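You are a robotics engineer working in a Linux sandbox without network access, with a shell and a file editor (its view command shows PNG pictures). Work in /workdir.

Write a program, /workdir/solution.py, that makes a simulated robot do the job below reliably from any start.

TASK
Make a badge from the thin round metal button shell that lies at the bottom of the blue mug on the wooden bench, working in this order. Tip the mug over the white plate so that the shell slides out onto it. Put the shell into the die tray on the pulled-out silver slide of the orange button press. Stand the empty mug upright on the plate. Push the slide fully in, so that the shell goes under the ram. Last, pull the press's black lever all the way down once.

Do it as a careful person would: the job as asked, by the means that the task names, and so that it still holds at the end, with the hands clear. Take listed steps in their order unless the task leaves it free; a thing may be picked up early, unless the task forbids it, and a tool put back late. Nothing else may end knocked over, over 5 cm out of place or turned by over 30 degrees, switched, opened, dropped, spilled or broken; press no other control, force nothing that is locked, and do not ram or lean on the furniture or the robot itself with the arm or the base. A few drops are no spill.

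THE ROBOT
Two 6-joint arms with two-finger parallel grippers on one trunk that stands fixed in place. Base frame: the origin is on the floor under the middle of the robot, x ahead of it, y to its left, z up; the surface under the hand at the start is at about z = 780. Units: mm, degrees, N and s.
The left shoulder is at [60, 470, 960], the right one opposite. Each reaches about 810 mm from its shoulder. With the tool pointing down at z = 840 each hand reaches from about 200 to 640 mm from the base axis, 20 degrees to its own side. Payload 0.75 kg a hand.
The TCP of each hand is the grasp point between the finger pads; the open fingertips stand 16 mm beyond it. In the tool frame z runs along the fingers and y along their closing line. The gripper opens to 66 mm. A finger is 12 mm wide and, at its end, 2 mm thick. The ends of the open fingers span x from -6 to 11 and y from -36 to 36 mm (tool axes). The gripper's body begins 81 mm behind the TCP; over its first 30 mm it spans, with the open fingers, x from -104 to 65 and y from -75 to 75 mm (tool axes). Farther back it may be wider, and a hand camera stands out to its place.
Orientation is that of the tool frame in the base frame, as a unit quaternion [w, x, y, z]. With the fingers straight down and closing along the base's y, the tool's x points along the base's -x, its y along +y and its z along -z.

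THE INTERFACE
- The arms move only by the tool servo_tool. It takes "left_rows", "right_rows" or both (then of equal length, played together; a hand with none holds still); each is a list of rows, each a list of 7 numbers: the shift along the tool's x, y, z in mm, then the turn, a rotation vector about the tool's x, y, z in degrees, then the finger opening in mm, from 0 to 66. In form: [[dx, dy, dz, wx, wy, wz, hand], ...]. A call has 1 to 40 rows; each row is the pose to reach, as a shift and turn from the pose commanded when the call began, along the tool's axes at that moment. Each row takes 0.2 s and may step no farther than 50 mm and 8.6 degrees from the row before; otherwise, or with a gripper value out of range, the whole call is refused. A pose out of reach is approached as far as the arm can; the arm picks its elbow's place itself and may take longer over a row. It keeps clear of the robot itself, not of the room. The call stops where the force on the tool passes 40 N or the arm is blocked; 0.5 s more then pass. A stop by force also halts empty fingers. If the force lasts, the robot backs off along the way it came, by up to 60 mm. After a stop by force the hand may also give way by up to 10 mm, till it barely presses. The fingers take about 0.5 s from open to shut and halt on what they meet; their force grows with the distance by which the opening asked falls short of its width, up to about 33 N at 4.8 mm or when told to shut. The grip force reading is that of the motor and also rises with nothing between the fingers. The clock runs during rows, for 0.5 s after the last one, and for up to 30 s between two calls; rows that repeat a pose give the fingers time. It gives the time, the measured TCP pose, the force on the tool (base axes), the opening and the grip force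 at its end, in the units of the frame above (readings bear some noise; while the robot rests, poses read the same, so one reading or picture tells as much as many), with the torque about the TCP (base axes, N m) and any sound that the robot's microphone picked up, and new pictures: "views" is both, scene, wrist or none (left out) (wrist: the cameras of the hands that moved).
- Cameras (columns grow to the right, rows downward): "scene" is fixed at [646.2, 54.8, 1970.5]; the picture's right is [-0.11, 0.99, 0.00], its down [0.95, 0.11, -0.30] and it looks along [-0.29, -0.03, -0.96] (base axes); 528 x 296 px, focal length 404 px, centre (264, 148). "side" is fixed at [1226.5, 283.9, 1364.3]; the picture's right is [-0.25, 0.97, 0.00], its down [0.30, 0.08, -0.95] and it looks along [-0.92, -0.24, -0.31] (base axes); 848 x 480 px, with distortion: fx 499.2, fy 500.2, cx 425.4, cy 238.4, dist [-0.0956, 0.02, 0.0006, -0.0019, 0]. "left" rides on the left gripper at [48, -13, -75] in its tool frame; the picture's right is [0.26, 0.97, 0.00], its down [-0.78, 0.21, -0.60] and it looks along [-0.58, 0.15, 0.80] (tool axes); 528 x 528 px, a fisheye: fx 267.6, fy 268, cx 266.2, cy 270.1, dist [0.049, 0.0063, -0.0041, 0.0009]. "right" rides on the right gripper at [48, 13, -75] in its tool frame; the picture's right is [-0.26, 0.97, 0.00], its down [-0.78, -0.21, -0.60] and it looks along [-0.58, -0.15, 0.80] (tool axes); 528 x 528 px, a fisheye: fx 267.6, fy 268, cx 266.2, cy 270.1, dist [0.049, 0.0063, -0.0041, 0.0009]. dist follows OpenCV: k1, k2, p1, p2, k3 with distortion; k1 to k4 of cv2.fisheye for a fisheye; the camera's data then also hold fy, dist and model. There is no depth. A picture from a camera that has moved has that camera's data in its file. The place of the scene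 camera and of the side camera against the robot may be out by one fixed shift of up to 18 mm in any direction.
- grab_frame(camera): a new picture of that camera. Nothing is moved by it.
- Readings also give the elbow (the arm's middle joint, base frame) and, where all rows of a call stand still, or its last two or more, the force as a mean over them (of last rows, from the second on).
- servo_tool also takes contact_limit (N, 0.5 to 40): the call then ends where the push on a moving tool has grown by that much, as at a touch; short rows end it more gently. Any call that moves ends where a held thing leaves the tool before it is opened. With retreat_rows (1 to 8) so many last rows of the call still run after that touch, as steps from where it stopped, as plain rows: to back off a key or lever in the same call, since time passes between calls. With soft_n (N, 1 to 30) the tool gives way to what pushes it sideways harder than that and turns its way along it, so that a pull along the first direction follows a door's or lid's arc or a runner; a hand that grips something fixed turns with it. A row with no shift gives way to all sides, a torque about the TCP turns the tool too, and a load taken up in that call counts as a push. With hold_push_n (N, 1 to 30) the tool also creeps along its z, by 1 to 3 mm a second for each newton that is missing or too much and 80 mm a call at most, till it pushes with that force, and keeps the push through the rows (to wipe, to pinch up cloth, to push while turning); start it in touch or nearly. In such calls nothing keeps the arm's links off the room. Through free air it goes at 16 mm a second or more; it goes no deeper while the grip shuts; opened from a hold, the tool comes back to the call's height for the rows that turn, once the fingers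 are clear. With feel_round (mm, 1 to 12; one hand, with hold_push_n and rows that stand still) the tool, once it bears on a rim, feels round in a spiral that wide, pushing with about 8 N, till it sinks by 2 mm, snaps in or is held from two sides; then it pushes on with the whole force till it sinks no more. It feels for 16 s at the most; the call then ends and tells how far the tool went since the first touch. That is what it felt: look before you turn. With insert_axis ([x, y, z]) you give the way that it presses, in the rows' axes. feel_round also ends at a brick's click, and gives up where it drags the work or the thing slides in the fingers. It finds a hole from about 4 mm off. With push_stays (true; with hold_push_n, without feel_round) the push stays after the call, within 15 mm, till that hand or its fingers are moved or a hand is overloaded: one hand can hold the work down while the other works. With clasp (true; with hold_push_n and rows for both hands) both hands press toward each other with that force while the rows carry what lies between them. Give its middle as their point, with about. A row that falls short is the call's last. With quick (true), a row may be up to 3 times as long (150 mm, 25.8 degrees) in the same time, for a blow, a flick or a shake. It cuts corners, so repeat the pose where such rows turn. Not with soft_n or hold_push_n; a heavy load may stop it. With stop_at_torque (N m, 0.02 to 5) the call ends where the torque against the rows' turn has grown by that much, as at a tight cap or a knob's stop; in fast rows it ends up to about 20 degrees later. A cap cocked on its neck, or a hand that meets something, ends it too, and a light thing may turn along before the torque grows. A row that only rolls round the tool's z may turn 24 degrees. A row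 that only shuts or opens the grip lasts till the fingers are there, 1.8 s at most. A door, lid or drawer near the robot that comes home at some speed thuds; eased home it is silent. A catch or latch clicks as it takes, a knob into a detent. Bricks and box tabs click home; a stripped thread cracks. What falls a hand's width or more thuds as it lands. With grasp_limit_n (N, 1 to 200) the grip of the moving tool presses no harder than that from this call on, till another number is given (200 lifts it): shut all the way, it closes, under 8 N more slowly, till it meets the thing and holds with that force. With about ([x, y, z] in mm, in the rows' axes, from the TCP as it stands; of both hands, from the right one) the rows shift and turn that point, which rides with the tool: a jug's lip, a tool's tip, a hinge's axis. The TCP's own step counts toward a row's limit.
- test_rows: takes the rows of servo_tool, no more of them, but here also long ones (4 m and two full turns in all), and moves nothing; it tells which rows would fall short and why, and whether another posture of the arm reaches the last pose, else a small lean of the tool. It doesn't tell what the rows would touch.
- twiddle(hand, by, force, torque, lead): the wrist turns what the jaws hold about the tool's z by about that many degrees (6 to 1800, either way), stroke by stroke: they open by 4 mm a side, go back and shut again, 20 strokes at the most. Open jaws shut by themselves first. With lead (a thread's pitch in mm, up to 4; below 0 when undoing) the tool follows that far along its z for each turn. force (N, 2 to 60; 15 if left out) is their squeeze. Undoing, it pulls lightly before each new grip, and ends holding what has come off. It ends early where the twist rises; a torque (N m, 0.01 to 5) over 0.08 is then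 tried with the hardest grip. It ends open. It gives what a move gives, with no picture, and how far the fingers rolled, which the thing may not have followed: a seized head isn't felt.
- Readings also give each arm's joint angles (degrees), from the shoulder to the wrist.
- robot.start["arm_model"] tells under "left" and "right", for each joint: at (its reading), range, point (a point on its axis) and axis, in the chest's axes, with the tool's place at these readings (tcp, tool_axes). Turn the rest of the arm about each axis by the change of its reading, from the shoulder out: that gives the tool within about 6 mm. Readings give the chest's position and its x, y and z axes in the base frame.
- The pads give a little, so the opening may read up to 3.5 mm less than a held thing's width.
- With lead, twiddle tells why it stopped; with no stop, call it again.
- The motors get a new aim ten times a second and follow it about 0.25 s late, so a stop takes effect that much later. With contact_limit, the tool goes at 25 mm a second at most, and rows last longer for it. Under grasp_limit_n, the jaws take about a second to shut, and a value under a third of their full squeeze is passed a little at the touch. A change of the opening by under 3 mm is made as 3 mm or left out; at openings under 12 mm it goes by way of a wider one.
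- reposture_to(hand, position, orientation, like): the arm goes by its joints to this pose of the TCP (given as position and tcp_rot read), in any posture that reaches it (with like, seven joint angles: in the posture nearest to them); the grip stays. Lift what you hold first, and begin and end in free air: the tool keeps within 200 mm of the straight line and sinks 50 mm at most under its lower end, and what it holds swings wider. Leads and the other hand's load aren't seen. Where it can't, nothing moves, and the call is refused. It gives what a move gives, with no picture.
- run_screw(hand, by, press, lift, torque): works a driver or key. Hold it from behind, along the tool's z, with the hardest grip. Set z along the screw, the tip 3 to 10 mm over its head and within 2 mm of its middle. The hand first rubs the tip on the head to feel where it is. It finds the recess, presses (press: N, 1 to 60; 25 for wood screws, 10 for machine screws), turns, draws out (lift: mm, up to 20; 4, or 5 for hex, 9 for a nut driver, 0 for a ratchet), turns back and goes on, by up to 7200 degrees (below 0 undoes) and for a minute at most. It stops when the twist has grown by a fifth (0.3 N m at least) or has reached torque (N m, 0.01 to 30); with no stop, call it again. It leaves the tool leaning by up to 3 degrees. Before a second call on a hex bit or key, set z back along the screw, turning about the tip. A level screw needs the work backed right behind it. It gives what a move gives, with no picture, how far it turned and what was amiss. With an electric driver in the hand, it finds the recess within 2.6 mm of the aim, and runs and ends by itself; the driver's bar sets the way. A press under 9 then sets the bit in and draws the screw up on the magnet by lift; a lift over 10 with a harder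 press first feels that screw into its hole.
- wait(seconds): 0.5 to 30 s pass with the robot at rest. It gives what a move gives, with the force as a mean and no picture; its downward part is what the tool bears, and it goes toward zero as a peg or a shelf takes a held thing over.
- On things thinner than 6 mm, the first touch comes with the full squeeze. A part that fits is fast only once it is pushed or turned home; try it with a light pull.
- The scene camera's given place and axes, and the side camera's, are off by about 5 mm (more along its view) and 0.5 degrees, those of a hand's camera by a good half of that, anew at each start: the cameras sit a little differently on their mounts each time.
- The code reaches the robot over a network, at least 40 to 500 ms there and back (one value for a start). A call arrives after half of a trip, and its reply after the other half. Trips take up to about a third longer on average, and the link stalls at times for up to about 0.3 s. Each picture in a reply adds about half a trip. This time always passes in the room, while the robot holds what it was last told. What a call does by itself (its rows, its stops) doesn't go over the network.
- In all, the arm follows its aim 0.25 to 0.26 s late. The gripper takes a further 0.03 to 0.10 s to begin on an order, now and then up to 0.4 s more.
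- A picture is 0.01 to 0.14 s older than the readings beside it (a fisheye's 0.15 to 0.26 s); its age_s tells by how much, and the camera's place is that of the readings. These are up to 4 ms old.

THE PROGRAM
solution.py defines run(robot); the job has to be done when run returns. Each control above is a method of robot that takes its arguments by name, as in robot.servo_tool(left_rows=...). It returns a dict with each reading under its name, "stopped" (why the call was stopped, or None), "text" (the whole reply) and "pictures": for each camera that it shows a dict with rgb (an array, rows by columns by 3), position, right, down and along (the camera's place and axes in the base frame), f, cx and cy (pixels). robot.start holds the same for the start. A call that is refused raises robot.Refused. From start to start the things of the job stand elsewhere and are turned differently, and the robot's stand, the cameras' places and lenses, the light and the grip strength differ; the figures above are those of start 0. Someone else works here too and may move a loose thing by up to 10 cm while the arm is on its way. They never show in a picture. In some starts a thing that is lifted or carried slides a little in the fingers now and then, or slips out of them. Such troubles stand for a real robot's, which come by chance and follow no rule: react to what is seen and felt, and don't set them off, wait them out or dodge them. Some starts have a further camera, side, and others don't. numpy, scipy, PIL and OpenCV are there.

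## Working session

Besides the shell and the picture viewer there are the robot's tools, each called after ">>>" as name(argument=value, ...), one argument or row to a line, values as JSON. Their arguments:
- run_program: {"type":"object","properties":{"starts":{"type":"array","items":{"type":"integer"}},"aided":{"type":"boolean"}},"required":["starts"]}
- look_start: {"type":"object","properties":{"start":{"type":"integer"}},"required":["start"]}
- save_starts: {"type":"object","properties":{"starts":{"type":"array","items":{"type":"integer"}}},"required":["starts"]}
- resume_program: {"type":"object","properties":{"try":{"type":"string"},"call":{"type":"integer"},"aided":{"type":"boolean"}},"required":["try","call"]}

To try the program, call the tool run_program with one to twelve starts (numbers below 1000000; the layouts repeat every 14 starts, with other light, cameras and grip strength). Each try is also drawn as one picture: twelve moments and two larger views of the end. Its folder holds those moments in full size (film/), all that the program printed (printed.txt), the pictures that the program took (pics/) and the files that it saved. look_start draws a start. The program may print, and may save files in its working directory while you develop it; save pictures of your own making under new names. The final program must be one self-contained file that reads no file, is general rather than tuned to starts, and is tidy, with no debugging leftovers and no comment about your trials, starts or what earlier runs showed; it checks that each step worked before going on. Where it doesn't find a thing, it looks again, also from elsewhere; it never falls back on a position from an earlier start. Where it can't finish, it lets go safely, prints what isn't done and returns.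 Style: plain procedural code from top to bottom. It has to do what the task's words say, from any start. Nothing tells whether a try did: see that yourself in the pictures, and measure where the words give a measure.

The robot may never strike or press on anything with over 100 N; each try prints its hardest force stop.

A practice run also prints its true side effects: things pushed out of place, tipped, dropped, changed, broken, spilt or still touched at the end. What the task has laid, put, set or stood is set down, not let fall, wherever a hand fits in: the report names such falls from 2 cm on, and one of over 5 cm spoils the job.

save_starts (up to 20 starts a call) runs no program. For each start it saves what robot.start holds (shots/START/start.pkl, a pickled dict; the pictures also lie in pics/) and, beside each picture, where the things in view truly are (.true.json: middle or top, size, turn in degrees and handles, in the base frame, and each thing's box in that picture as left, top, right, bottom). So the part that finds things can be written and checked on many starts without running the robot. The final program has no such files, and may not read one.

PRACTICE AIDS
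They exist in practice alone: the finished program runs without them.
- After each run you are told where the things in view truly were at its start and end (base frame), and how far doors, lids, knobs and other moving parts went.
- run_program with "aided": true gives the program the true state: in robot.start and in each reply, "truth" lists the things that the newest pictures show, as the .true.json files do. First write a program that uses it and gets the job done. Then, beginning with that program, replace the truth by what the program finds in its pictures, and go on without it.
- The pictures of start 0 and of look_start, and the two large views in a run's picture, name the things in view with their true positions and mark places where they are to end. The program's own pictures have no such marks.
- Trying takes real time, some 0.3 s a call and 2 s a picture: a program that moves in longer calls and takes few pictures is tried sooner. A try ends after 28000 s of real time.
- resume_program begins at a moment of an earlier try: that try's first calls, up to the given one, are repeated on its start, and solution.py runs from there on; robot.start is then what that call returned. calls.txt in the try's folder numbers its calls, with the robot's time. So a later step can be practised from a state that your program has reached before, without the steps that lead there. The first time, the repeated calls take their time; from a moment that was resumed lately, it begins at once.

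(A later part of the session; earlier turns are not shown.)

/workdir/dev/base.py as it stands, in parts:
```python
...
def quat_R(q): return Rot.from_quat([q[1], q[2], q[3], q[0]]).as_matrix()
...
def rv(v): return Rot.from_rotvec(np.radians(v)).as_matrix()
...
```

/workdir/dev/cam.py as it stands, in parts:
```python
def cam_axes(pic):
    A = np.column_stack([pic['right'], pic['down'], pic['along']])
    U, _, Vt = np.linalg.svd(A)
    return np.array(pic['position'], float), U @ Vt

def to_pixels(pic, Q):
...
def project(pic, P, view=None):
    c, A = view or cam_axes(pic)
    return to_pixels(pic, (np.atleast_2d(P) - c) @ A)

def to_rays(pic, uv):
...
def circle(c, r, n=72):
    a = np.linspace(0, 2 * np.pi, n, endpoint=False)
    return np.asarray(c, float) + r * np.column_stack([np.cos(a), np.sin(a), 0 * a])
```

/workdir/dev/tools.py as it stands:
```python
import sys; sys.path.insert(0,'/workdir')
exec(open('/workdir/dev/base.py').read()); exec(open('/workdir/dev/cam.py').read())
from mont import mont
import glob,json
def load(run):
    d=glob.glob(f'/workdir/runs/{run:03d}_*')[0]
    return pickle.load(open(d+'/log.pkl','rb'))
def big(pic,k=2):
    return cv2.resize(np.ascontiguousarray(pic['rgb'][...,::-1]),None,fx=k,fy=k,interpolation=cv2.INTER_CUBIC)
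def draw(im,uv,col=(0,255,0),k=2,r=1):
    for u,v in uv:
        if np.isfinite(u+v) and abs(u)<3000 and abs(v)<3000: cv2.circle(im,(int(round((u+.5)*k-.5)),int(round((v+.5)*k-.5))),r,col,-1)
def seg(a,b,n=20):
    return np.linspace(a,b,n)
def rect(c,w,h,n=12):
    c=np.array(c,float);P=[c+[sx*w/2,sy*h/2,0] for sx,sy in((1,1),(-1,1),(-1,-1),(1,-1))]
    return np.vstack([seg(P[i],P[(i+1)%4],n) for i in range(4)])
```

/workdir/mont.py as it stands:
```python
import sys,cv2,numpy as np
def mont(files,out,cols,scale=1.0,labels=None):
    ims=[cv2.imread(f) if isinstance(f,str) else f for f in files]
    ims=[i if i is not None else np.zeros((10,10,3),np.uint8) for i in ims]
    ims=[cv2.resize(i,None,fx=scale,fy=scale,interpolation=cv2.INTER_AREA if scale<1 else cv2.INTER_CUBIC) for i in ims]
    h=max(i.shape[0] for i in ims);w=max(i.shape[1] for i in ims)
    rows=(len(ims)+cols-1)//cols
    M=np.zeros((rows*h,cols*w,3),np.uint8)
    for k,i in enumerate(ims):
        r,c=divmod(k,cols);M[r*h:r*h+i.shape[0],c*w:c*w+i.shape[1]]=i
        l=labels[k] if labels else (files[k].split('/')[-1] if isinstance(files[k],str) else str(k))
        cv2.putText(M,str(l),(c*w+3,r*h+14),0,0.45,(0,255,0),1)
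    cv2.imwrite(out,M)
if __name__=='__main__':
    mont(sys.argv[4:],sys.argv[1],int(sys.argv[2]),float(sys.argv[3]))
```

View /workdir/m.png

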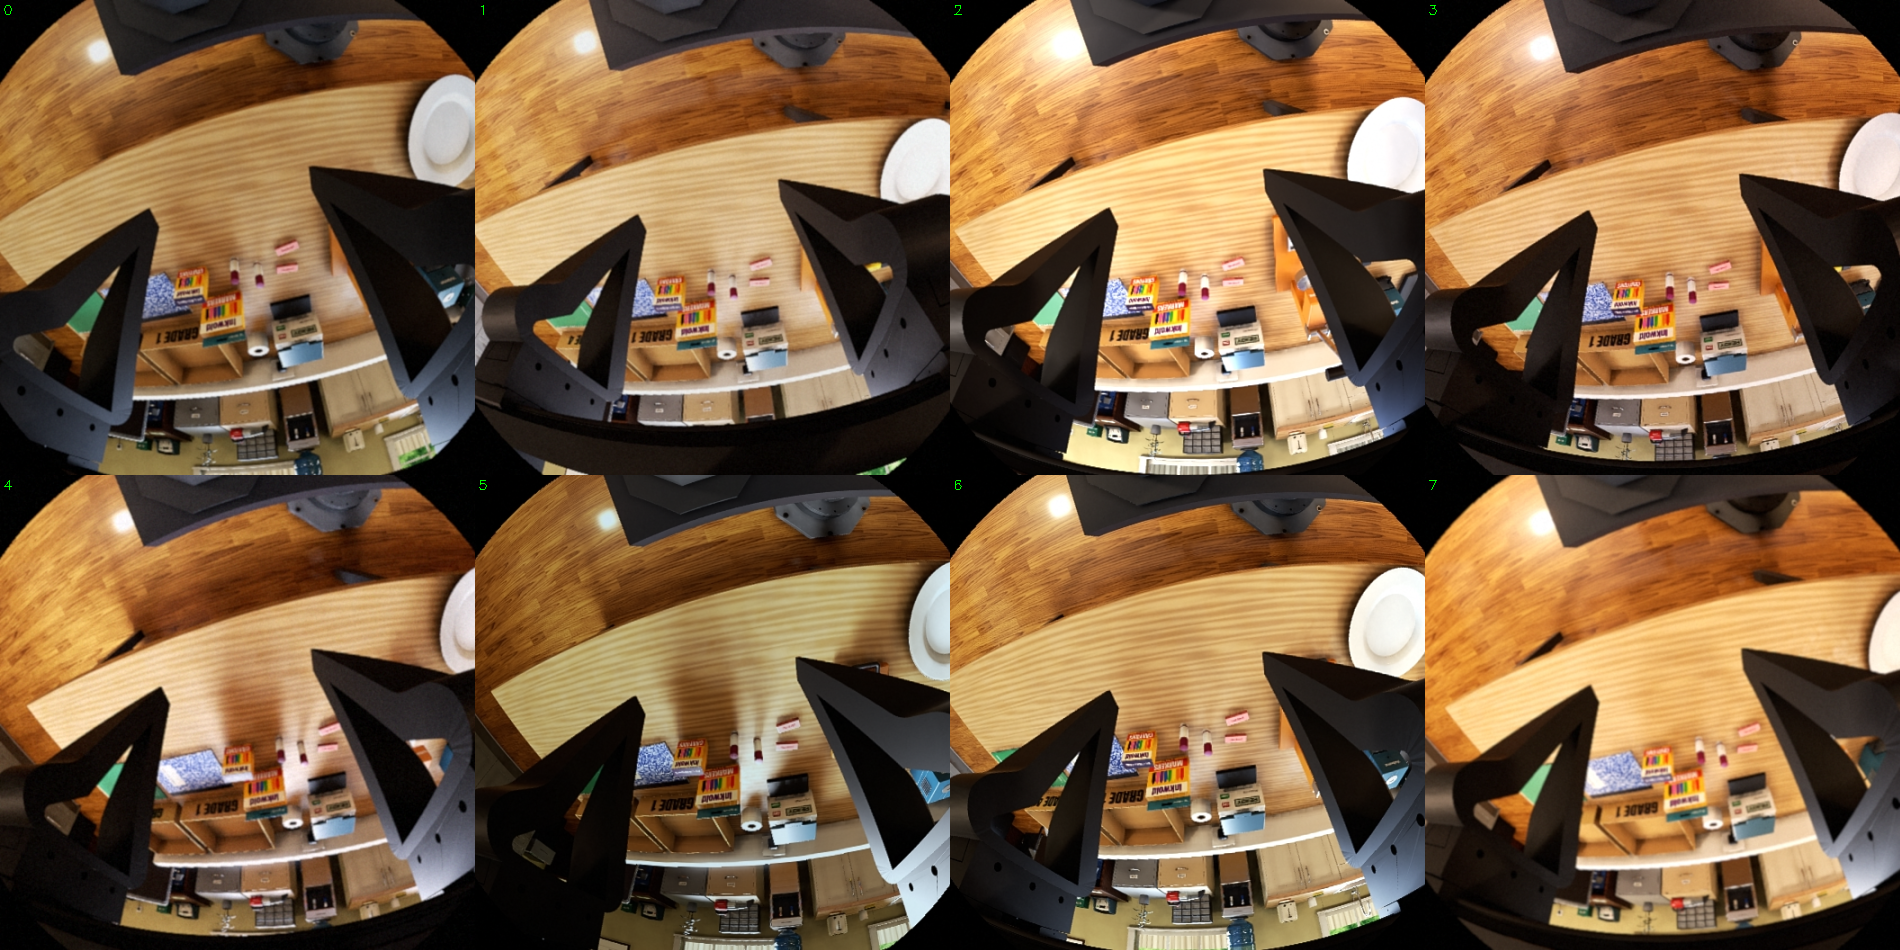

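View /workdir/m2.png

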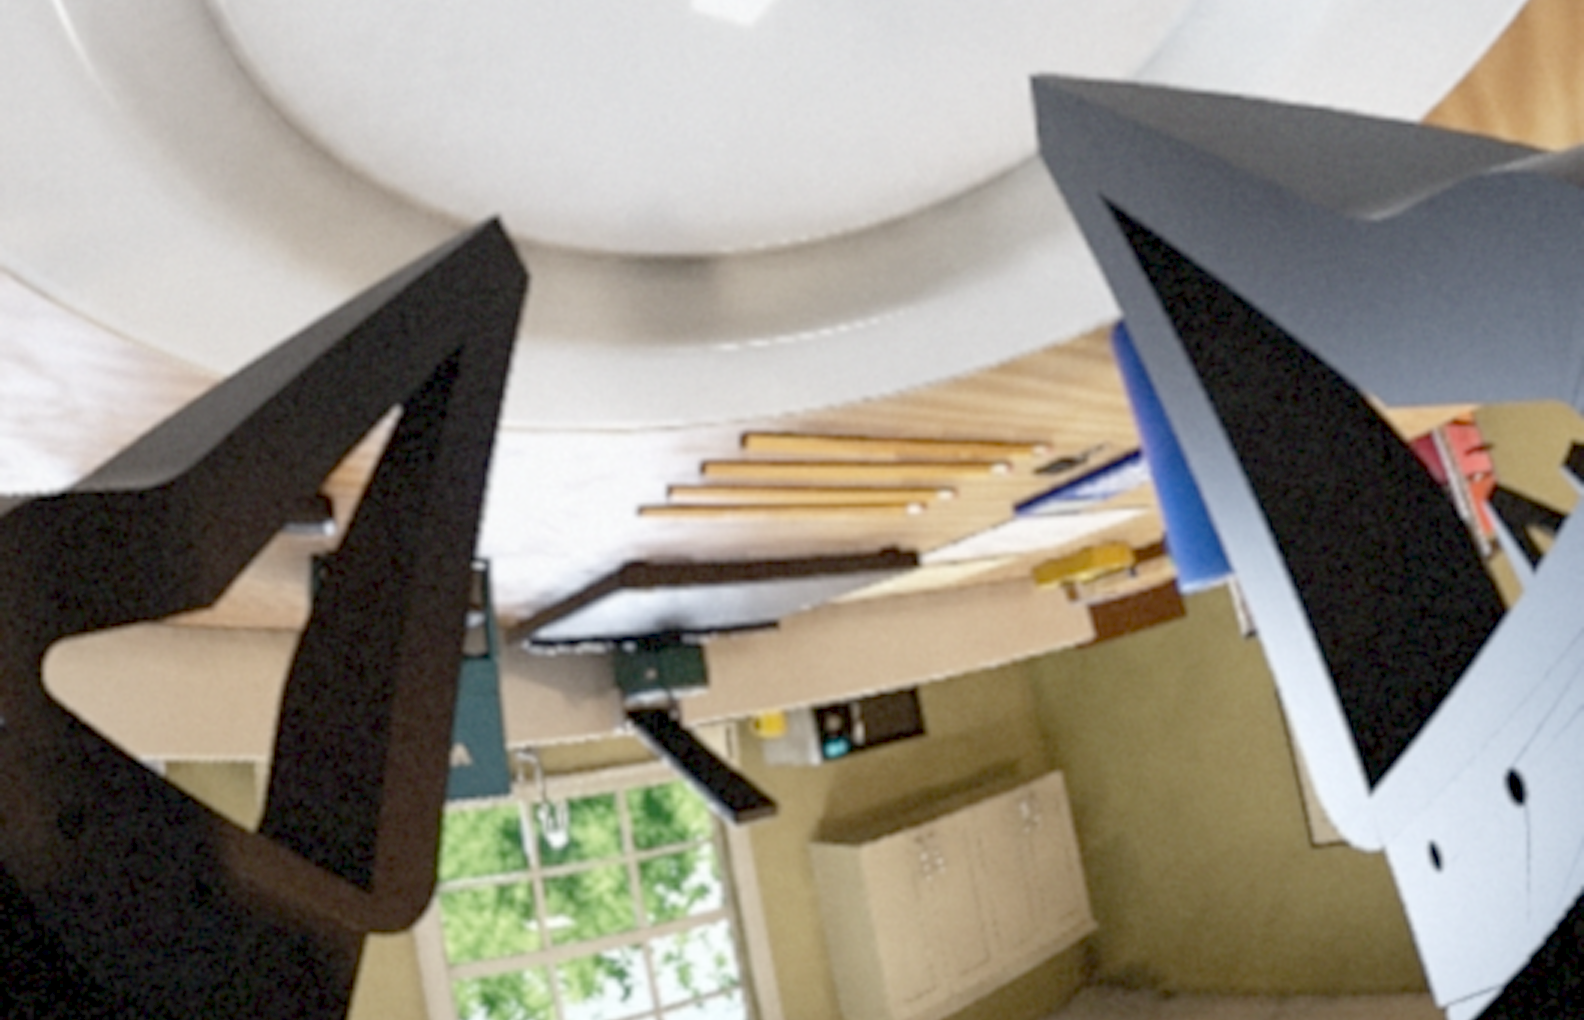

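```bash
cd /workdir/dev; cat > a4.py <<'E'
from tools import *
L=load(2)
D={t:r for t,r,c in L}
r=D['pl2'];pic=r['pictures']['right']
p=np.array(r['right_position']);R=quat_R(r['right_tcp_rot']);C,A=cam_axes(pic);Ct=R.T@(C-p);At=R.T@A
pairs={'tiptop':((497,218),(1033,76)),'tiplow':((528,275),(1038,150)),'holetip':((462,345),(1100,195)),'holebase':((372,888),(1373,792)),'base':((432,905),(1335,825))}
for n,(a,b) in pairs.items():
    uv=(np.array([a,b])+.5)/3-.5+[0,160]
    d=to_rays(pic,uv)@At.T
    t=np.linalg.lstsq(np.column_stack([-d[0],d[1]]),[0,66,0],rcond=None)
    print(n,(Ct+d[0]*t[0][0]).round(1),(Ct+d[1]*t[0][1]).round(1))
for s in range(20):
    d=pickle.load(open(f'/workdir/shots/{s}/start.pkl','rb'))
    for h in ('left','right'):
        pic=d['pictures'][h];p=np.array(d[h+'_position']);R=quat_R(d[h+'_tcp_rot']);C,A=cam_axes(pic)
        if s<8: print(s,h,(R.T@(C-p)).round(1),(R.T@A)[:,2].round(3),pic['f'],pic['fy'],pic['cx'],pic['cy'],pic['dist'],pic['rgb'].shape)
E
python3 a4.py
```

```text
tiptop [ 13.9 -34.8   9.2] [14.7 31.2  9.6]
tiplow [  4.6 -35.2  10.2] [ 5.  30.8 10.5]
holetip [  9.6 -34.2 -11.4] [ 10.1  31.8 -11.1]
holebase [ -0.8 -31.8 -63.2] [ -0.8  34.2 -63.2]
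base [ -8.2 -31.9 -62.2] [ -8.4  34.1 -62.7]
0 left [ 48.4 -13.3 -74.7] [-0.577  0.155  0.802] 267.6 268.0 266.2 270.1 [ 0.049   0.0063 -0.0041  0.0009] (528, 528, 3)
0 right [ 49.   12.6 -74.8] [-0.578 -0.152  0.802] 267.6 268.0 266.2 270.1 [ 0.049   0.0063 -0.0041  0.0009] (528, 528, 3)
1 left [ 48.8 -12.7 -74.7] [-0.58   0.154  0.8  ] 267.6 268.0 266.2 270.1 [ 0.049   0.0063 -0.0041  0.0009] (528, 528, 3)
1 right [ 46.2  12.4 -71.2] [-0.578 -0.151  0.802] 267.6 268.0 266.2 270.1 [ 0.049   0.0063 -0.0041  0.0009] (528, 528, 3)
2 left [ 48.6 -13.7 -74.9] [-0.577  0.154  0.802] 267.6 268.0 266.2 270.1 [ 0.049   0.0063 -0.0041  0.0009] (528, 528, 3)
2 right [ 48.9  12.7 -75. ] [-0.579 -0.152  0.801] 267.6 268.0 266.2 270.1 [ 0.049   0.0063 -0.0041  0.0009] (528, 528, 3)
3 left [ 47.9 -12.6 -74.7] [-0.576  0.152  0.803] 267.6 268.0 266.2 270.1 [ 0.049   0.0063 -0.0041  0.0009] (528, 528, 3)
3 right [ 47.5  12.8 -74.6] [-0.577 -0.153  0.802] 267.6 268.0 266.2 270.1 [ 0.049   0.0063 -0.0041  0.0009] (528, 528, 3)
4 left [ 48.7 -12.3 -74.7] [-0.578  0.152  0.802] 267.6 268.0 266.2 270.1 [ 0.049   0.0063 -0.0041  0.0009] (528, 528, 3)
4 right [ 48.3  13.5 -74.8] [-0.576 -0.153  0.803] 267.6 268.0 266.2 270.1 [ 0.049   0.0063 -0.0041  0.0009] (528, 528, 3)
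5 left [ 48.8 -12.8 -74.8] [-0.578  0.151  0.802] 267.6 268.0 266.2 270.1 [ 0.049   0.0063 -0.0041  0.0009] (528, 528, 3)
5 right [ 48.7  12.9 -74.7] [-0.579 -0.152  0.801] 267.6 268.0 266.2 270.1 [ 0.049   0.0063 -0.0041  0.0009] (528, 528, 3)
6 left [ 48.2 -12.3 -74.8] [-0.577  0.154  0.802] 267.6 268.0 266.2 270.1 [ 0.049   0.0063 -0.0041  0.0009] (528, 528, 3)
6 right [ 47.8  12.9 -75. ] [-0.576 -0.152  0.803] 267.6 268.0 266.2 270.1 [ 0.049   0.0063 -0.0041  0.0009] (528, 528, 3)
7 left [ 48.7 -13.  -75. ] [-0.577  0.152  0.803] 267.6 268.0 266.2 270.1 [ 0.049   0.0063 -0.0041  0.0009] (528, 528, 3)
7 right [ 48.5  13.  -75. ] [-0.576 -0.153  0.803] 267.6 268.0 266.2 270.1 [ 0.049   0.0063 -0.0041  0.0009] (528, 528, 3)
```

```bash
cd /workdir/dev; cat > fit.py <<'E'
from scipy.ndimage import map_coordinates
from scipy.optimize import least_squares

def smooth(pic, sigma=0.8):
    return cv2.GaussianBlur(pic['rgb'].astype(np.float32), (0, 0), sigma)

def sample(image, uv):
    return map_coordinates(image, [uv[..., 1], uv[..., 0]], order=1, mode='nearest')

def line(a, b, n):
    P = np.linspace(a, b, 2 * n + 1)[1::2]
    return P, np.tile((np.array(b, float) - a) / np.linalg.norm(np.subtract(b, a)), (n, 1))

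def join(parts):
    return np.vstack([p[0] for p in parts]), np.vstack([p[1] for p in parts])

def outline_pixels(pic, Q, T):
    uv = to_pixels(pic, Q)
    t = to_pixels(pic, Q + 0.2 * T) - uv
    t /= np.linalg.norm(t, axis=1)[:, None] + 1e-12
    return uv, np.column_stack([t[:, 1], -t[:, 0]])

def find_edges(image, uv, n, reach):
    """Steepest fall of the image along n near each point: offset and size."""
    s = np.arange(-reach - 1, reach + 1.01, 0.5)
    v = sample(image, uv[:, None] + n[:, None] * s[None, :, None])
    fall = v[:, :-4] - v[:, 4:]
    s = s[2:-2]
    k = np.clip(np.argmax(fall * np.exp(-0.5 * (s / reach)**2), axis=1), 1, len(s) - 2)
    i = np.arange(len(uv))
    a, b, c = fall[i, k - 1], fall[i, k], fall[i, k + 1]
    return s[k] + 0.25 * np.clip((a - c) / np.minimum(a - 2 * b + c, -1e-9), -2, 2), b
E
cat >> tools.py <<'E'
exec(open('/workdir/dev/fit.py').read())
def start(s): return pickle.load(open(f'/workdir/shots/{s}/start.pkl','rb'))
def mount(r,h):
    p=np.array(r[h+'_position']);R=quat_R(r[h+'_tcp_rot']);C,A=cam_axes(r['pictures'][h]);return R.T@(C-p),R.T@A
E
cat > a5.py <<'E'
from tools import *
import itertools
# model: top(x,z) low(x,z) B(dx,dy per 40mm back) C(dx,dy per 25 back), thickness
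def fm(m,g=33):
    parts=[]
    for s in(-1,1):
        top=np.array([m[0],s*g,m[1]]);low=np.array([m[2],s*g,m[3]]);o=top+[0,s*m[8],0]
        pts=[(low+[m[4],s*m[5],-45],low,14),(low,top,4),(o,o+[m[6],s*m[7],-25],12)]
        for a,b,n in pts:
            P,T=line(a,b,n);parts.append((P,T*(-s)))
    return join(parts)
m=np.array([14.3,9.4,4.8,10.3,-8,0,8,14,1.0])
data=[]
for s in range(20):
    d=start(s)
    for h in('left','right'):
        pic=d['pictures'][h];C,A=mount(d,h);rgb=smooth(pic)
        data.append(dict(pic=pic,C=C,A=A,img=-np.sqrt(rgb[...,0]),x=np.zeros(6),n=f'{s}{h}'))
def px(d,m,x):
    P,T=fm(m);A=rv(x[3:])@d['A'];return outline_pixels(d['pic'],(P-d['C']-x[:3])@A,T@A)
def coarse(d,m):
    img=cv2.GaussianBlur(d['img'],(0,0),1.5);best=[]
    for x in itertools.product(np.arange(-12,12.1,1.5),repeat=3):
        x=np.r_[x,0,0,0];uv,n=px(d,m,x);best.append((np.minimum(sample(img,uv-3*n)-sample(img,uv+3*n),5).mean(),x))
    return max(best,key=lambda b:b[0])
if __name__=='__main__':
  for d in data:
    sc,d['x']=coarse(d,m)
  for reach in(8,5,3,2,2):
    for d in data:
        uv,n=px(d,m,d['x']);o,st=find_edges(d['img'],uv,n,reach);d['t']=uv+n*o[:,None];d['nn']=n;d['w']=(st>1.0)*1.
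    def res(v):
        mm=v[:9];out=[]
        for i,d in enumerate(data):
            x=v[9+6*i:15+6*i];uv,n=px(d,mm,x);out+=[((uv-d['t'])*d['nn']).sum(1)*d['w']/0.4,x/[3,3,3,.3,.3,.3]]
        return np.concatenate(out)
    v=np.r_[m,np.concatenate([d['x'] for d in data])]
    from scipy.sparse import lil_matrix
    N=66;J=lil_matrix((N*40,len(v)));J[:,:9]=1
    for i in range(40):J[N*i:N*i+N,9+6*i:15+6*i]=1
    v=least_squares(res,v,jac_sparsity=J,loss='soft_l1',max_nfev=40).x;m=v[:9]
    for i,d in enumerate(data):d['x']=v[9+6*i:15+6*i]
    print(m.round(2),np.median(abs(res(v))))
  X=np.array([d['x'] for d in data]);print(X.round(1)[:16]);print(X.mean(0),X.std(0))
  ims=[]
  for d in data[:12]:
    im=big(d['pic']);draw(im,px(d,m,d['x'])[0],r=2);ims.append(im[300:800,100:1000])
  mont(ims,'/workdir/m.png',3,0.6)
E
time python3 a5.py
```

```text
[ 26.6    8.97  11.65   8.16  -4.57  -0.91   6.84  24.45 -11.1 ] 0.0
[ 31.94  -6.15  11.58   8.2    2.69  -5.06   6.41  37.53 -26.61] 0.0
[ 33.45 -11.67  11.72  11.62   3.87  -5.88   6.1   52.8  -37.34] 0.0
[ 34.87 -15.37  12.64  19.22   5.45  -7.16   5.33  63.35 -51.36] 0.0
[ 35.36 -17.71   9.32   3.22  11.18  -8.21   5.48  59.46 -49.96] 0.0
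[[11.4 -8.2  0.5  0.1  0.   0. ]
 [-2.9  1.1  0.  -0.  -0.  -0. ]
 [-3.   5.1 -0.4 -0.1  3.3  2.2]
 [-0.6 -7.4  0.6  0.   1.6 -2.2]
 [-1.6  5.2  4.6 -0.1 -0.2  1.6]
 [-1.  -1.6  0.2  0.  -1.6 -0.1]
 [ 0.9  1.5 -6.3 -0.1 -0.6  2.2]
 [-0.1 -4.2  1.6  0.1 -0.1 -1.4]
 [-2.2  2.5  3.   0.1  2.  -0.8]
 [-0.8 -0.2  1.8 -0.2 -0.7  2.3]
 [ 9.7 -5.5  2.   0.1 -0.2 -0. ]
 [-1.7 -3.1 -8.4  0.1  0.   0. ]
 [ 2.3  2.8  0.1 -0.   0.1 -0. ]
 [-0.1 -2.7  0.2 -0.   0.   0. ]
 [ 0.9  2.3 -5.9  0.  -2.5 -2. ]
 [-1.8 -1.1 -0.6 -0.1  0.1  1.8]]
[ 0.63131854 -0.16654401  0.19310439 -0.14002927  0.30973773  0.19910496] [3.71182238 3.82554905 5.19823475 0.56235645 1.47836224 1.25312841]
real	1m7.613s
user	1m7.428s
sys	0m0.221s
```

View /workdir/m.png

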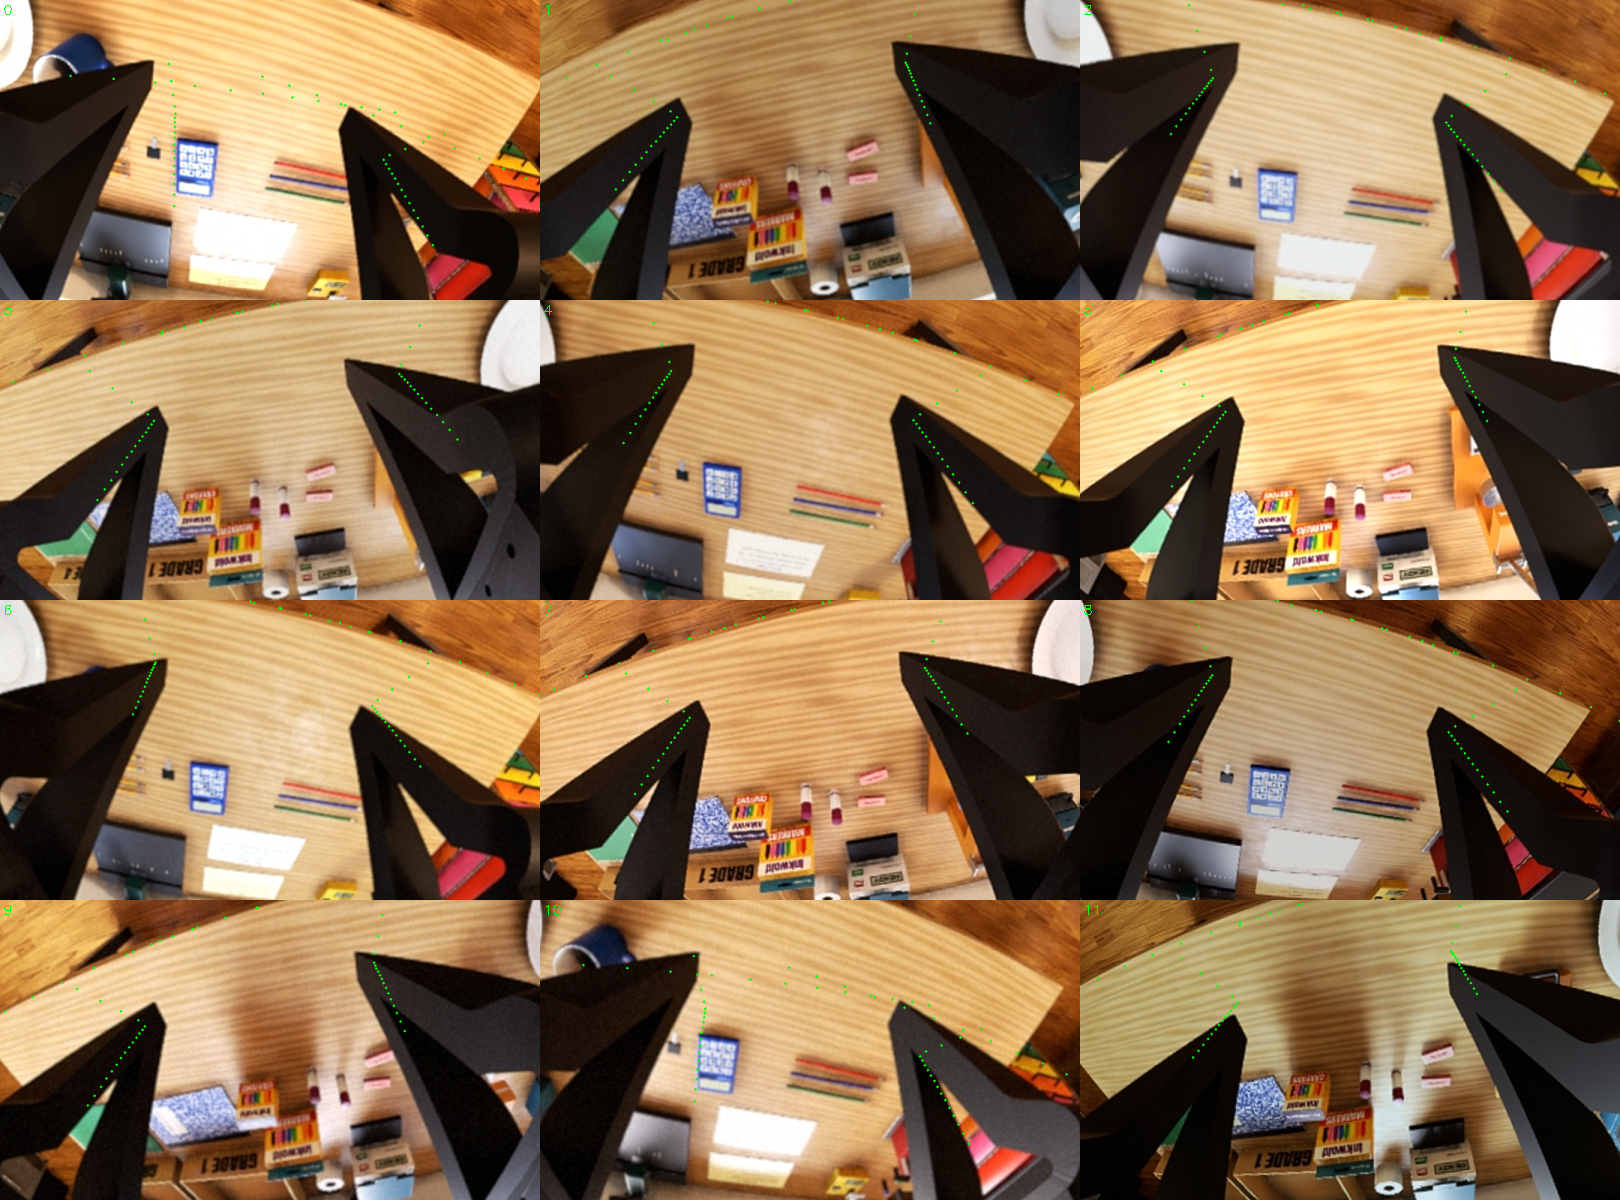

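```bash
cd /workdir/dev; sed -i 's/T\*(-s)/T*s/' a5.py; time python3 a5.py
```

```text
[  7.96  15.68  -1.72  15.28 -15.61   4.01   4.47  11.39   1.36] 0.28854608505825124
[  7.74  15.59  -1.38  15.66 -16.17   4.32   5.21  10.42   3.1 ] 0.24378514651754465
[  7.82  15.6   -1.36  15.63 -16.19   4.34   5.1   10.73   2.98] 0.23095006189158368
[  7.83  15.58  -1.35  15.62 -16.19   4.33   5.11  10.7    3.  ] 0.2242220893646764
[  7.83  15.58  -1.34  15.62 -16.2    4.34   5.1   10.73   3.  ] 0.22248742009456823
[[ 3.3  2.6 -2.2 -0.3  0.1 -0. ]
 [-6.4  2.3  4.8 -0.2 -0.2  0.3]
 [-3.8  0.5  0.4 -0.2 -0.  -0. ]
 [ 5.4  3.7 -9.9 -0.   0.3  0.1]
 [-3.6  3.1  1.3 -0.   0.   0.2]
 [-3.2  0.   1.1 -0.1 -0.2  0.1]
 [ 2.7 -1.3 -3.4  0.   0.1  0.1]
 [ 0.7  0.  -1.1  0.3 -0.1 -0.2]
 [-0.2  1.5  2.4 -0.1  0.2 -0.1]
 [-0.4 -0.1 -0.5 -0.2 -0.1 -0. ]
 [-0.3  1.5 -0.9  0.1 -0.1  0.2]
 [ 0.3 -1.5  6.5 -0.2  0.  -0.1]
 [ 4.2  0.4 -5.  -0.3 -0.1  0. ]
 [ 0.6  0.2  1.5 -0.5 -0.1  0.1]
 [-0.9  2.2  0.9 -0.1  0.1  0.1]
 [-0.7 -1.5 -0.3  0.   0.  -0. ]]
[-0.08072679  0.2020093  -0.05442672 -0.08307806 -0.00047595 -0.01154436] [2.48549522 1.88500552 2.97411873 0.18051392 0.15665698 0.17280772]
real	1m11.129s
user	1m10.345s
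sys	0m0.224s
```

View /workdir/m.png

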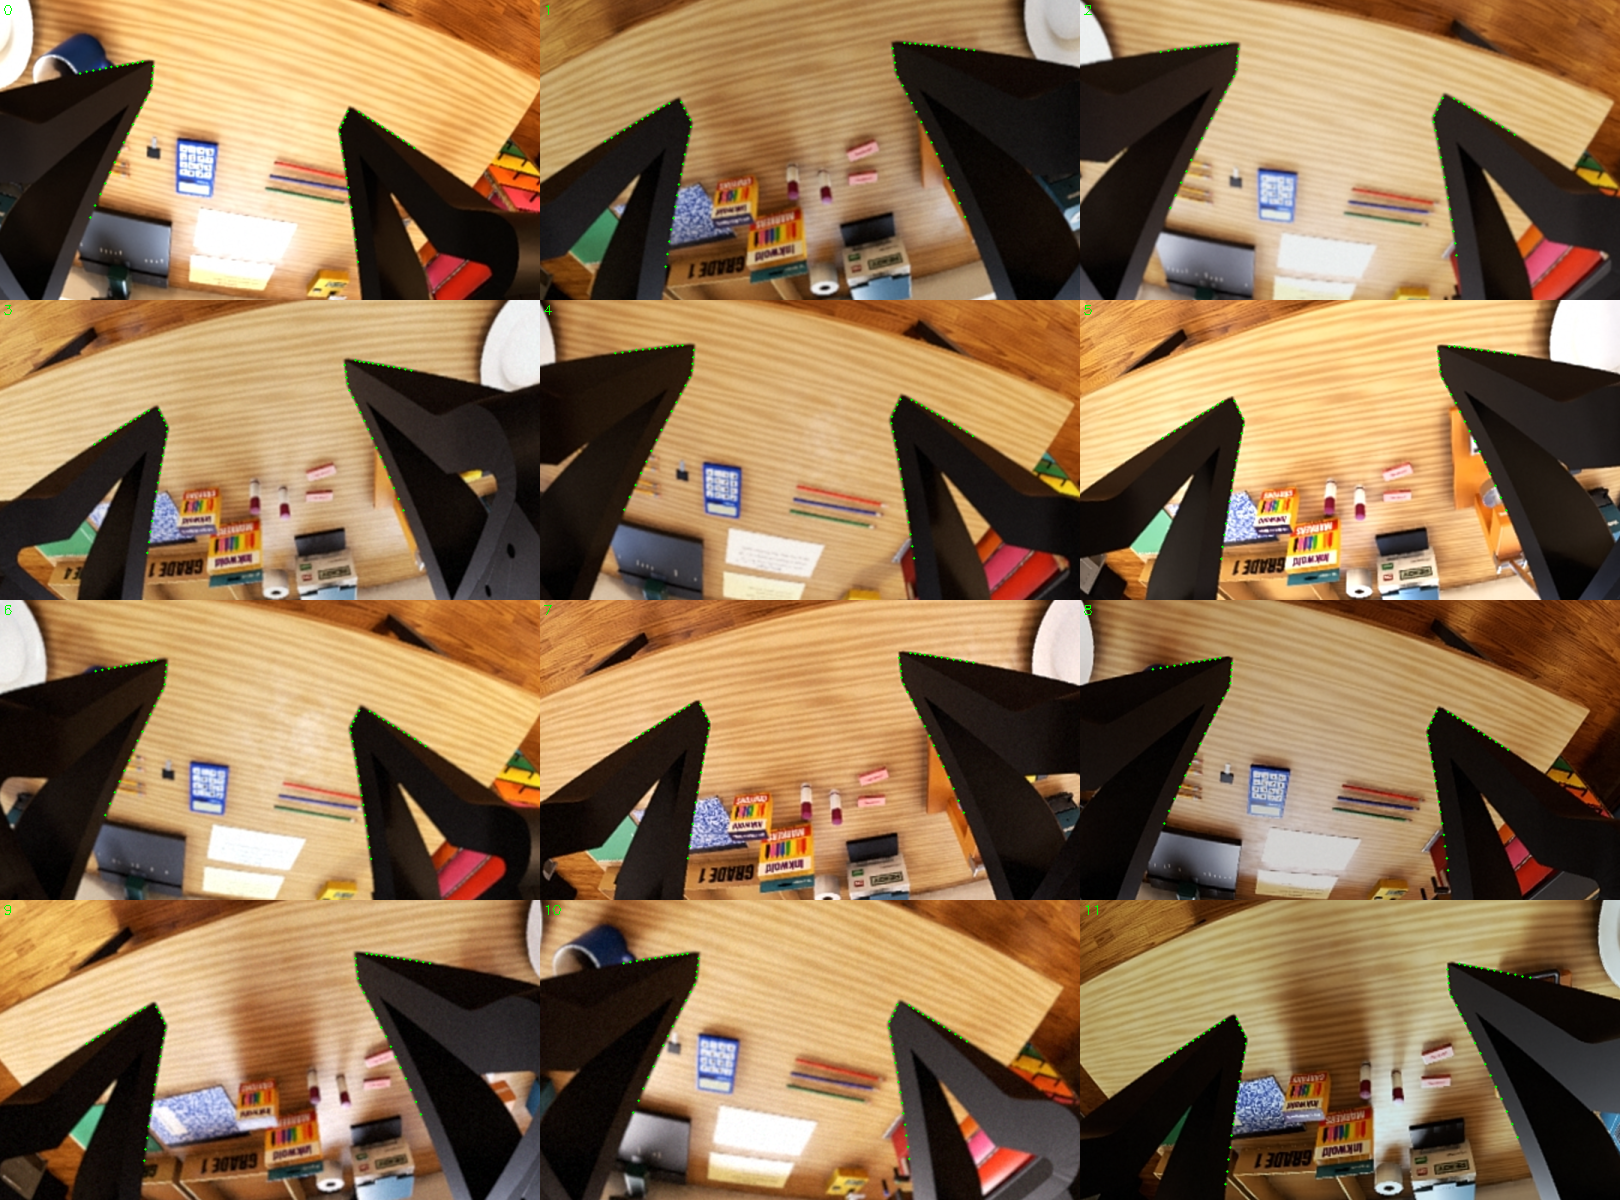

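```bash
cd /workdir/dev
cat >> fit.py <<'E'

def fit_outline(pic, image, model, x, sigma, reaches, floor):
    """Move a model's outline onto the image's edges. model(x) gives points and tangents in the
    camera's frame; sigma is how far x is expected from zero. Returns x and the share of points that match."""
    x, sigma = np.array(x, float), np.array(sigma, float)
    for reach in reaches:
        uv, n = outline_pixels(pic, *model(x))
        off, size = find_edges(image, uv, n, reach)
        good = visible(pic, uv) & (size > floor)
        if good.sum() < 8:
            return x, 0.0
        edge = uv + n * off[:, None]
        noise = max(0.5, reach / 5)
        def misfit(y):
            d = ((to_pixels(pic, model(y)[0]) - edge) * n).sum(1)[good] / noise
            return np.r_[np.sign(d) * np.sqrt(np.log1p(d * d)), y / sigma]
        x = least_squares(misfit, x, x_scale=sigma, diff_step=None, max_nfev=12).x
    uv, n = outline_pixels(pic, *model(x))
    off, size = find_edges(image, uv, n, 3)
    seen = visible(pic, uv)
    return x, float((seen & (size > floor) & (np.abs(off) < 1.5)).sum() / max(seen.sum(), 0.3 * len(uv)))

def visible(pic, uv):
    h, w = pic['rgb'].shape[:2]
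    ok = (uv[:, 0] > 3) & (uv[:, 0] < w - 4) & (uv[:, 1] > 3) & (uv[:, 1] < h - 4)
    if 'free' in pic:
        ok[ok] = pic['free'][uv[ok, 1].round().astype(int), uv[ok, 0].round().astype(int)] > 0
    return ok

def finger_outline(gap):
    parts = []
    for s in (-1, 1):
        top, low = np.array([7.8, s * gap / 2, 15.6]), np.array([-1.35, s * gap / 2, 15.6])
        back = top + [0, s * 3, 0]
        for a, b, n in ((low + [-16.2, s * 4.3, -45], low, 14), (low, top, 4), (back, back + [5.1, s * 10.7, -25], 12)):
            P, T = line(a, b, n)
            parts.append((P, T * s))
    return join(parts)

def calibrate(reply, hand):
    pic = reply['pictures'][hand]
    p, R = np.array(reply[hand + '_position']), quat_R(reply[hand + '_tcp_rot'])
    C, A = cam_axes(pic)
    C, A = R.T @ (C - p), R.T @ A
    P, T = finger_outline(reply[hand + '_finger_gap'])
    image = -np.sqrt(smooth(pic)[..., 0])
    def model(x):
        B = rv(x[3:]) @ A
        return (P - C - x[:3]) @ B, T @ B
    g = np.arange(-15, 15.1, 1.5)
    shifts = np.array(np.meshgrid(g, g, g)).reshape(3, -1).T
    uv, n = outline_pixels(pic, ((P - C)[None] - shifts[:, None]).reshape(-1, 3) @ A, np.tile(T @ A, (len(shifts), 1)))
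    score = np.minimum(sample(image, uv - 3 * n) - sample(image, uv + 3 * n), 5).reshape(len(shifts), -1).mean(1)
    x, match = fit_outline(pic, image, model, [*shifts[score.argmax()], 0, 0, 0], [5, 5, 5, .25, .25, .25], (6, 3, 2), 1.0)
    return C + x[:3], rv(x[3:]) @ A, match

def hand_view(reply, hand, mount):
    """The hand's picture with the calibrated camera place and a mask of what the fingers leave free."""
    pic = dict(reply['pictures'][hand])
    p, R = np.array(reply[hand + '_position'], float), quat_R(reply[hand + '_tcp_rot'])
    C, A = mount[:2]
    pic['position'], pic['tcp'] = p + R @ C, (p, R)
    pic['right'], pic['down'], pic['along'] = (R @ A).T
    free = np.zeros(pic['rgb'].shape[:2], np.uint8)
    cv2.circle(free, (int(pic['cx']), int(pic['cy'])), 300, 1, -1)
    g = reply[hand + '_finger_gap'] / 2
    for s in (-1, 1):
        corners = np.array([[-36, 8, -80], [-1.35, 0, 15.6], [7.8, 0, 15.6], [7.8, 3, 15.6], [15, 18, -20], [27, 27, -32], [30, 50, -55], [0, 60, -80], [-36, 8, -80]]) + [0, g, 0]
        P = np.vstack([np.linspace(a, b, 8) for a, b in zip(corners[:-1], corners[1:])]) * [1, s, 1]
        blot = np.zeros_like(free)
        cv2.fillPoly(blot, [to_pixels(pic, (P - C) @ A).round().astype(np.int32)], 1)
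        free[cv2.dilate(blot, np.ones((7, 7), np.uint8)) > 0] = 0
    pic['free'] = free
    return pic

def fit_pose(pic, image, shape, guess, sigma, reaches, floor):
    """Pose of a shape near guess. It may shift, and turn about the hand, as the arm's true pose differs from the read one."""
    C, A = cam_axes(pic)
    pivot = pic['tcp'][0] if 'tcp' in pic else guess[0]
    def posed(x):
        E = rv(x[3:])
        return pivot + E @ (guess[0] + x[:3] - pivot), E @ guess[1]
    def model(x):
        p, R = posed(x)
        P, T = shape(R.T @ (C - p))
        return (P @ R.T + p - C) @ A, T @ R.T @ A
    x, match = fit_outline(pic, image, model, np.zeros(6), sigma, reaches, floor)
    return posed(x), match, x

def arc(r, z, a, b, n):
    t = np.linspace(a, b, 2 * n + 1)[1::2]
    return np.column_stack([r * np.cos(t), r * np.sin(t), 0 * t + z]), np.sign(b - a) * np.column_stack([-np.sin(t), np.cos(t), 0 * t])

def blueness(pic):
    c = smooth(pic) + 12
    return (c[..., 2] - c[..., 0]) / (c[..., 2] + c[..., 0])

MUG_R, MUG_H = 39.0, 95.0
def mug_wall(eye):
    a = np.arctan2(eye[1], eye[0]); w = np.arccos(min(0.95, MUG_R / np.hypot(eye[0], eye[1])))
    side = lambda t, z: [MUG_R * np.cos(t), MUG_R * np.sin(t), z]
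    return join([arc(MUG_R - 1, 1.5, a + 0.85 * w, a - 0.85 * w, 20), line(side(a - w, 8), side(a - w, MUG_H - 3), 16),
                 arc(MUG_R - .3, MUG_H - 1, a - w, a + w, 24), line(side(a + w, MUG_H - 3), side(a + w, 8), 16)])
E
cat > a6.py <<'E'
from tools import *
L=load(2);s0=start(0)
t=time.time();M={h:calibrate(s0,h) for h in('left','right')};print(time.time()-t,[(m[0].round(1),m[2]) for m in M.values()])
ims=[]
for tag,r,c in L+load(3)[:4]:
    if 'left' in r['pictures']:
        pic=hand_view(r,'left',M['left'])
        g=(np.array([470,230,780.]),rv([0,0,90]))
        (p,R),match,x=fit_pose(pic,blueness(pic),mug_wall,g,[8,8,6,3,3,3],(16,10,5,3,2),0.06)
        print(tag,x.round(1),match)
        C,A=cam_axes(pic);P,T=mug_wall(R.T@(C-p));im=big(pic);im[cv2.resize(pic['free'],None,fx=2,fy=2)==0]//=2;draw(im,project(pic,P@R.T+p),r=2);ims.append(im[100:700,200:800] if tag!='mug1' else im[::2,::2])
        if tag=='mug5':
            k=4
            for nm,pts in(('outer',[(490,175),(560,210),(610,265),(640,340),(640,400),(610,460),(560,505),(510,520),(460,510)]),('inner',[(500,238),(550,255),(585,300),(600,360),(590,415),(550,460),(505,472),(470,455)])):
                uv=(np.array(pts)/0.9+.5)/4-.5+[150,120];D=to_rays(pic,uv)@A.T@R;e=R.T@(C-p)
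                print(nm,(e+D*(-e[1]/D[:,1])[:,None])[:,[0,2]].round(0).tolist(),e)
mont(ims,'/workdir/m.png',4,0.7)
E
python3 a6.py
```

```text
0.30106544494628906 [(array([ 51.7, -10.6, -76.9]), 0.9333333333333333), (array([ 42.5,  14.9, -70.1]), 0.9833333333333333)]
mug1 [ 4.  -0.6 12.6  0.4  1.4  0.6] 0.75
mug2 [ 0.4 -6.9 -0.8  0.7 -0.2  0.2] 0.8947368421052632
mug3 [ 0.1 -4.2  0.2 -0.2 -0.4  0.1] 0.9210526315789473
mug4 [ 0.8 -1.7  0.9 -0.4 -0.4  0.2] 0.881578947368421
mug5 [ 7.7 -5.9  1.9  0.6  1.9  0.1] 0.855072463768116
outer [[40.0, 8.0], [57.0, 18.0], [69.0, 31.0], [77.0, 48.0], [78.0, 61.0], [73.0, 73.0], [65.0, 82.0], [56.0, 86.0], [46.0, 85.0]] [107.72335614 165.23392907 132.9658652 ]
inner [[45.0, 24.0], [56.0, 29.0], [65.0, 40.0], [69.0, 53.0], [69.0, 64.0], [62.0, 74.0], [54.0, 76.0], [46.0, 73.0]] [107.72335614 165.23392907 132.9658652 ]
pre2 [ 1.1 -1.2 -0.7 -1.6 -0.   0.3] 0.8947368421052632
at [ 1.2 -0.6 -0.3 -3.2  1.5  0.2] 0.868421052631579
shut [ 1.2 -0.2 -0.9 -4.   2.   0.2] 0.9487179487179487
```

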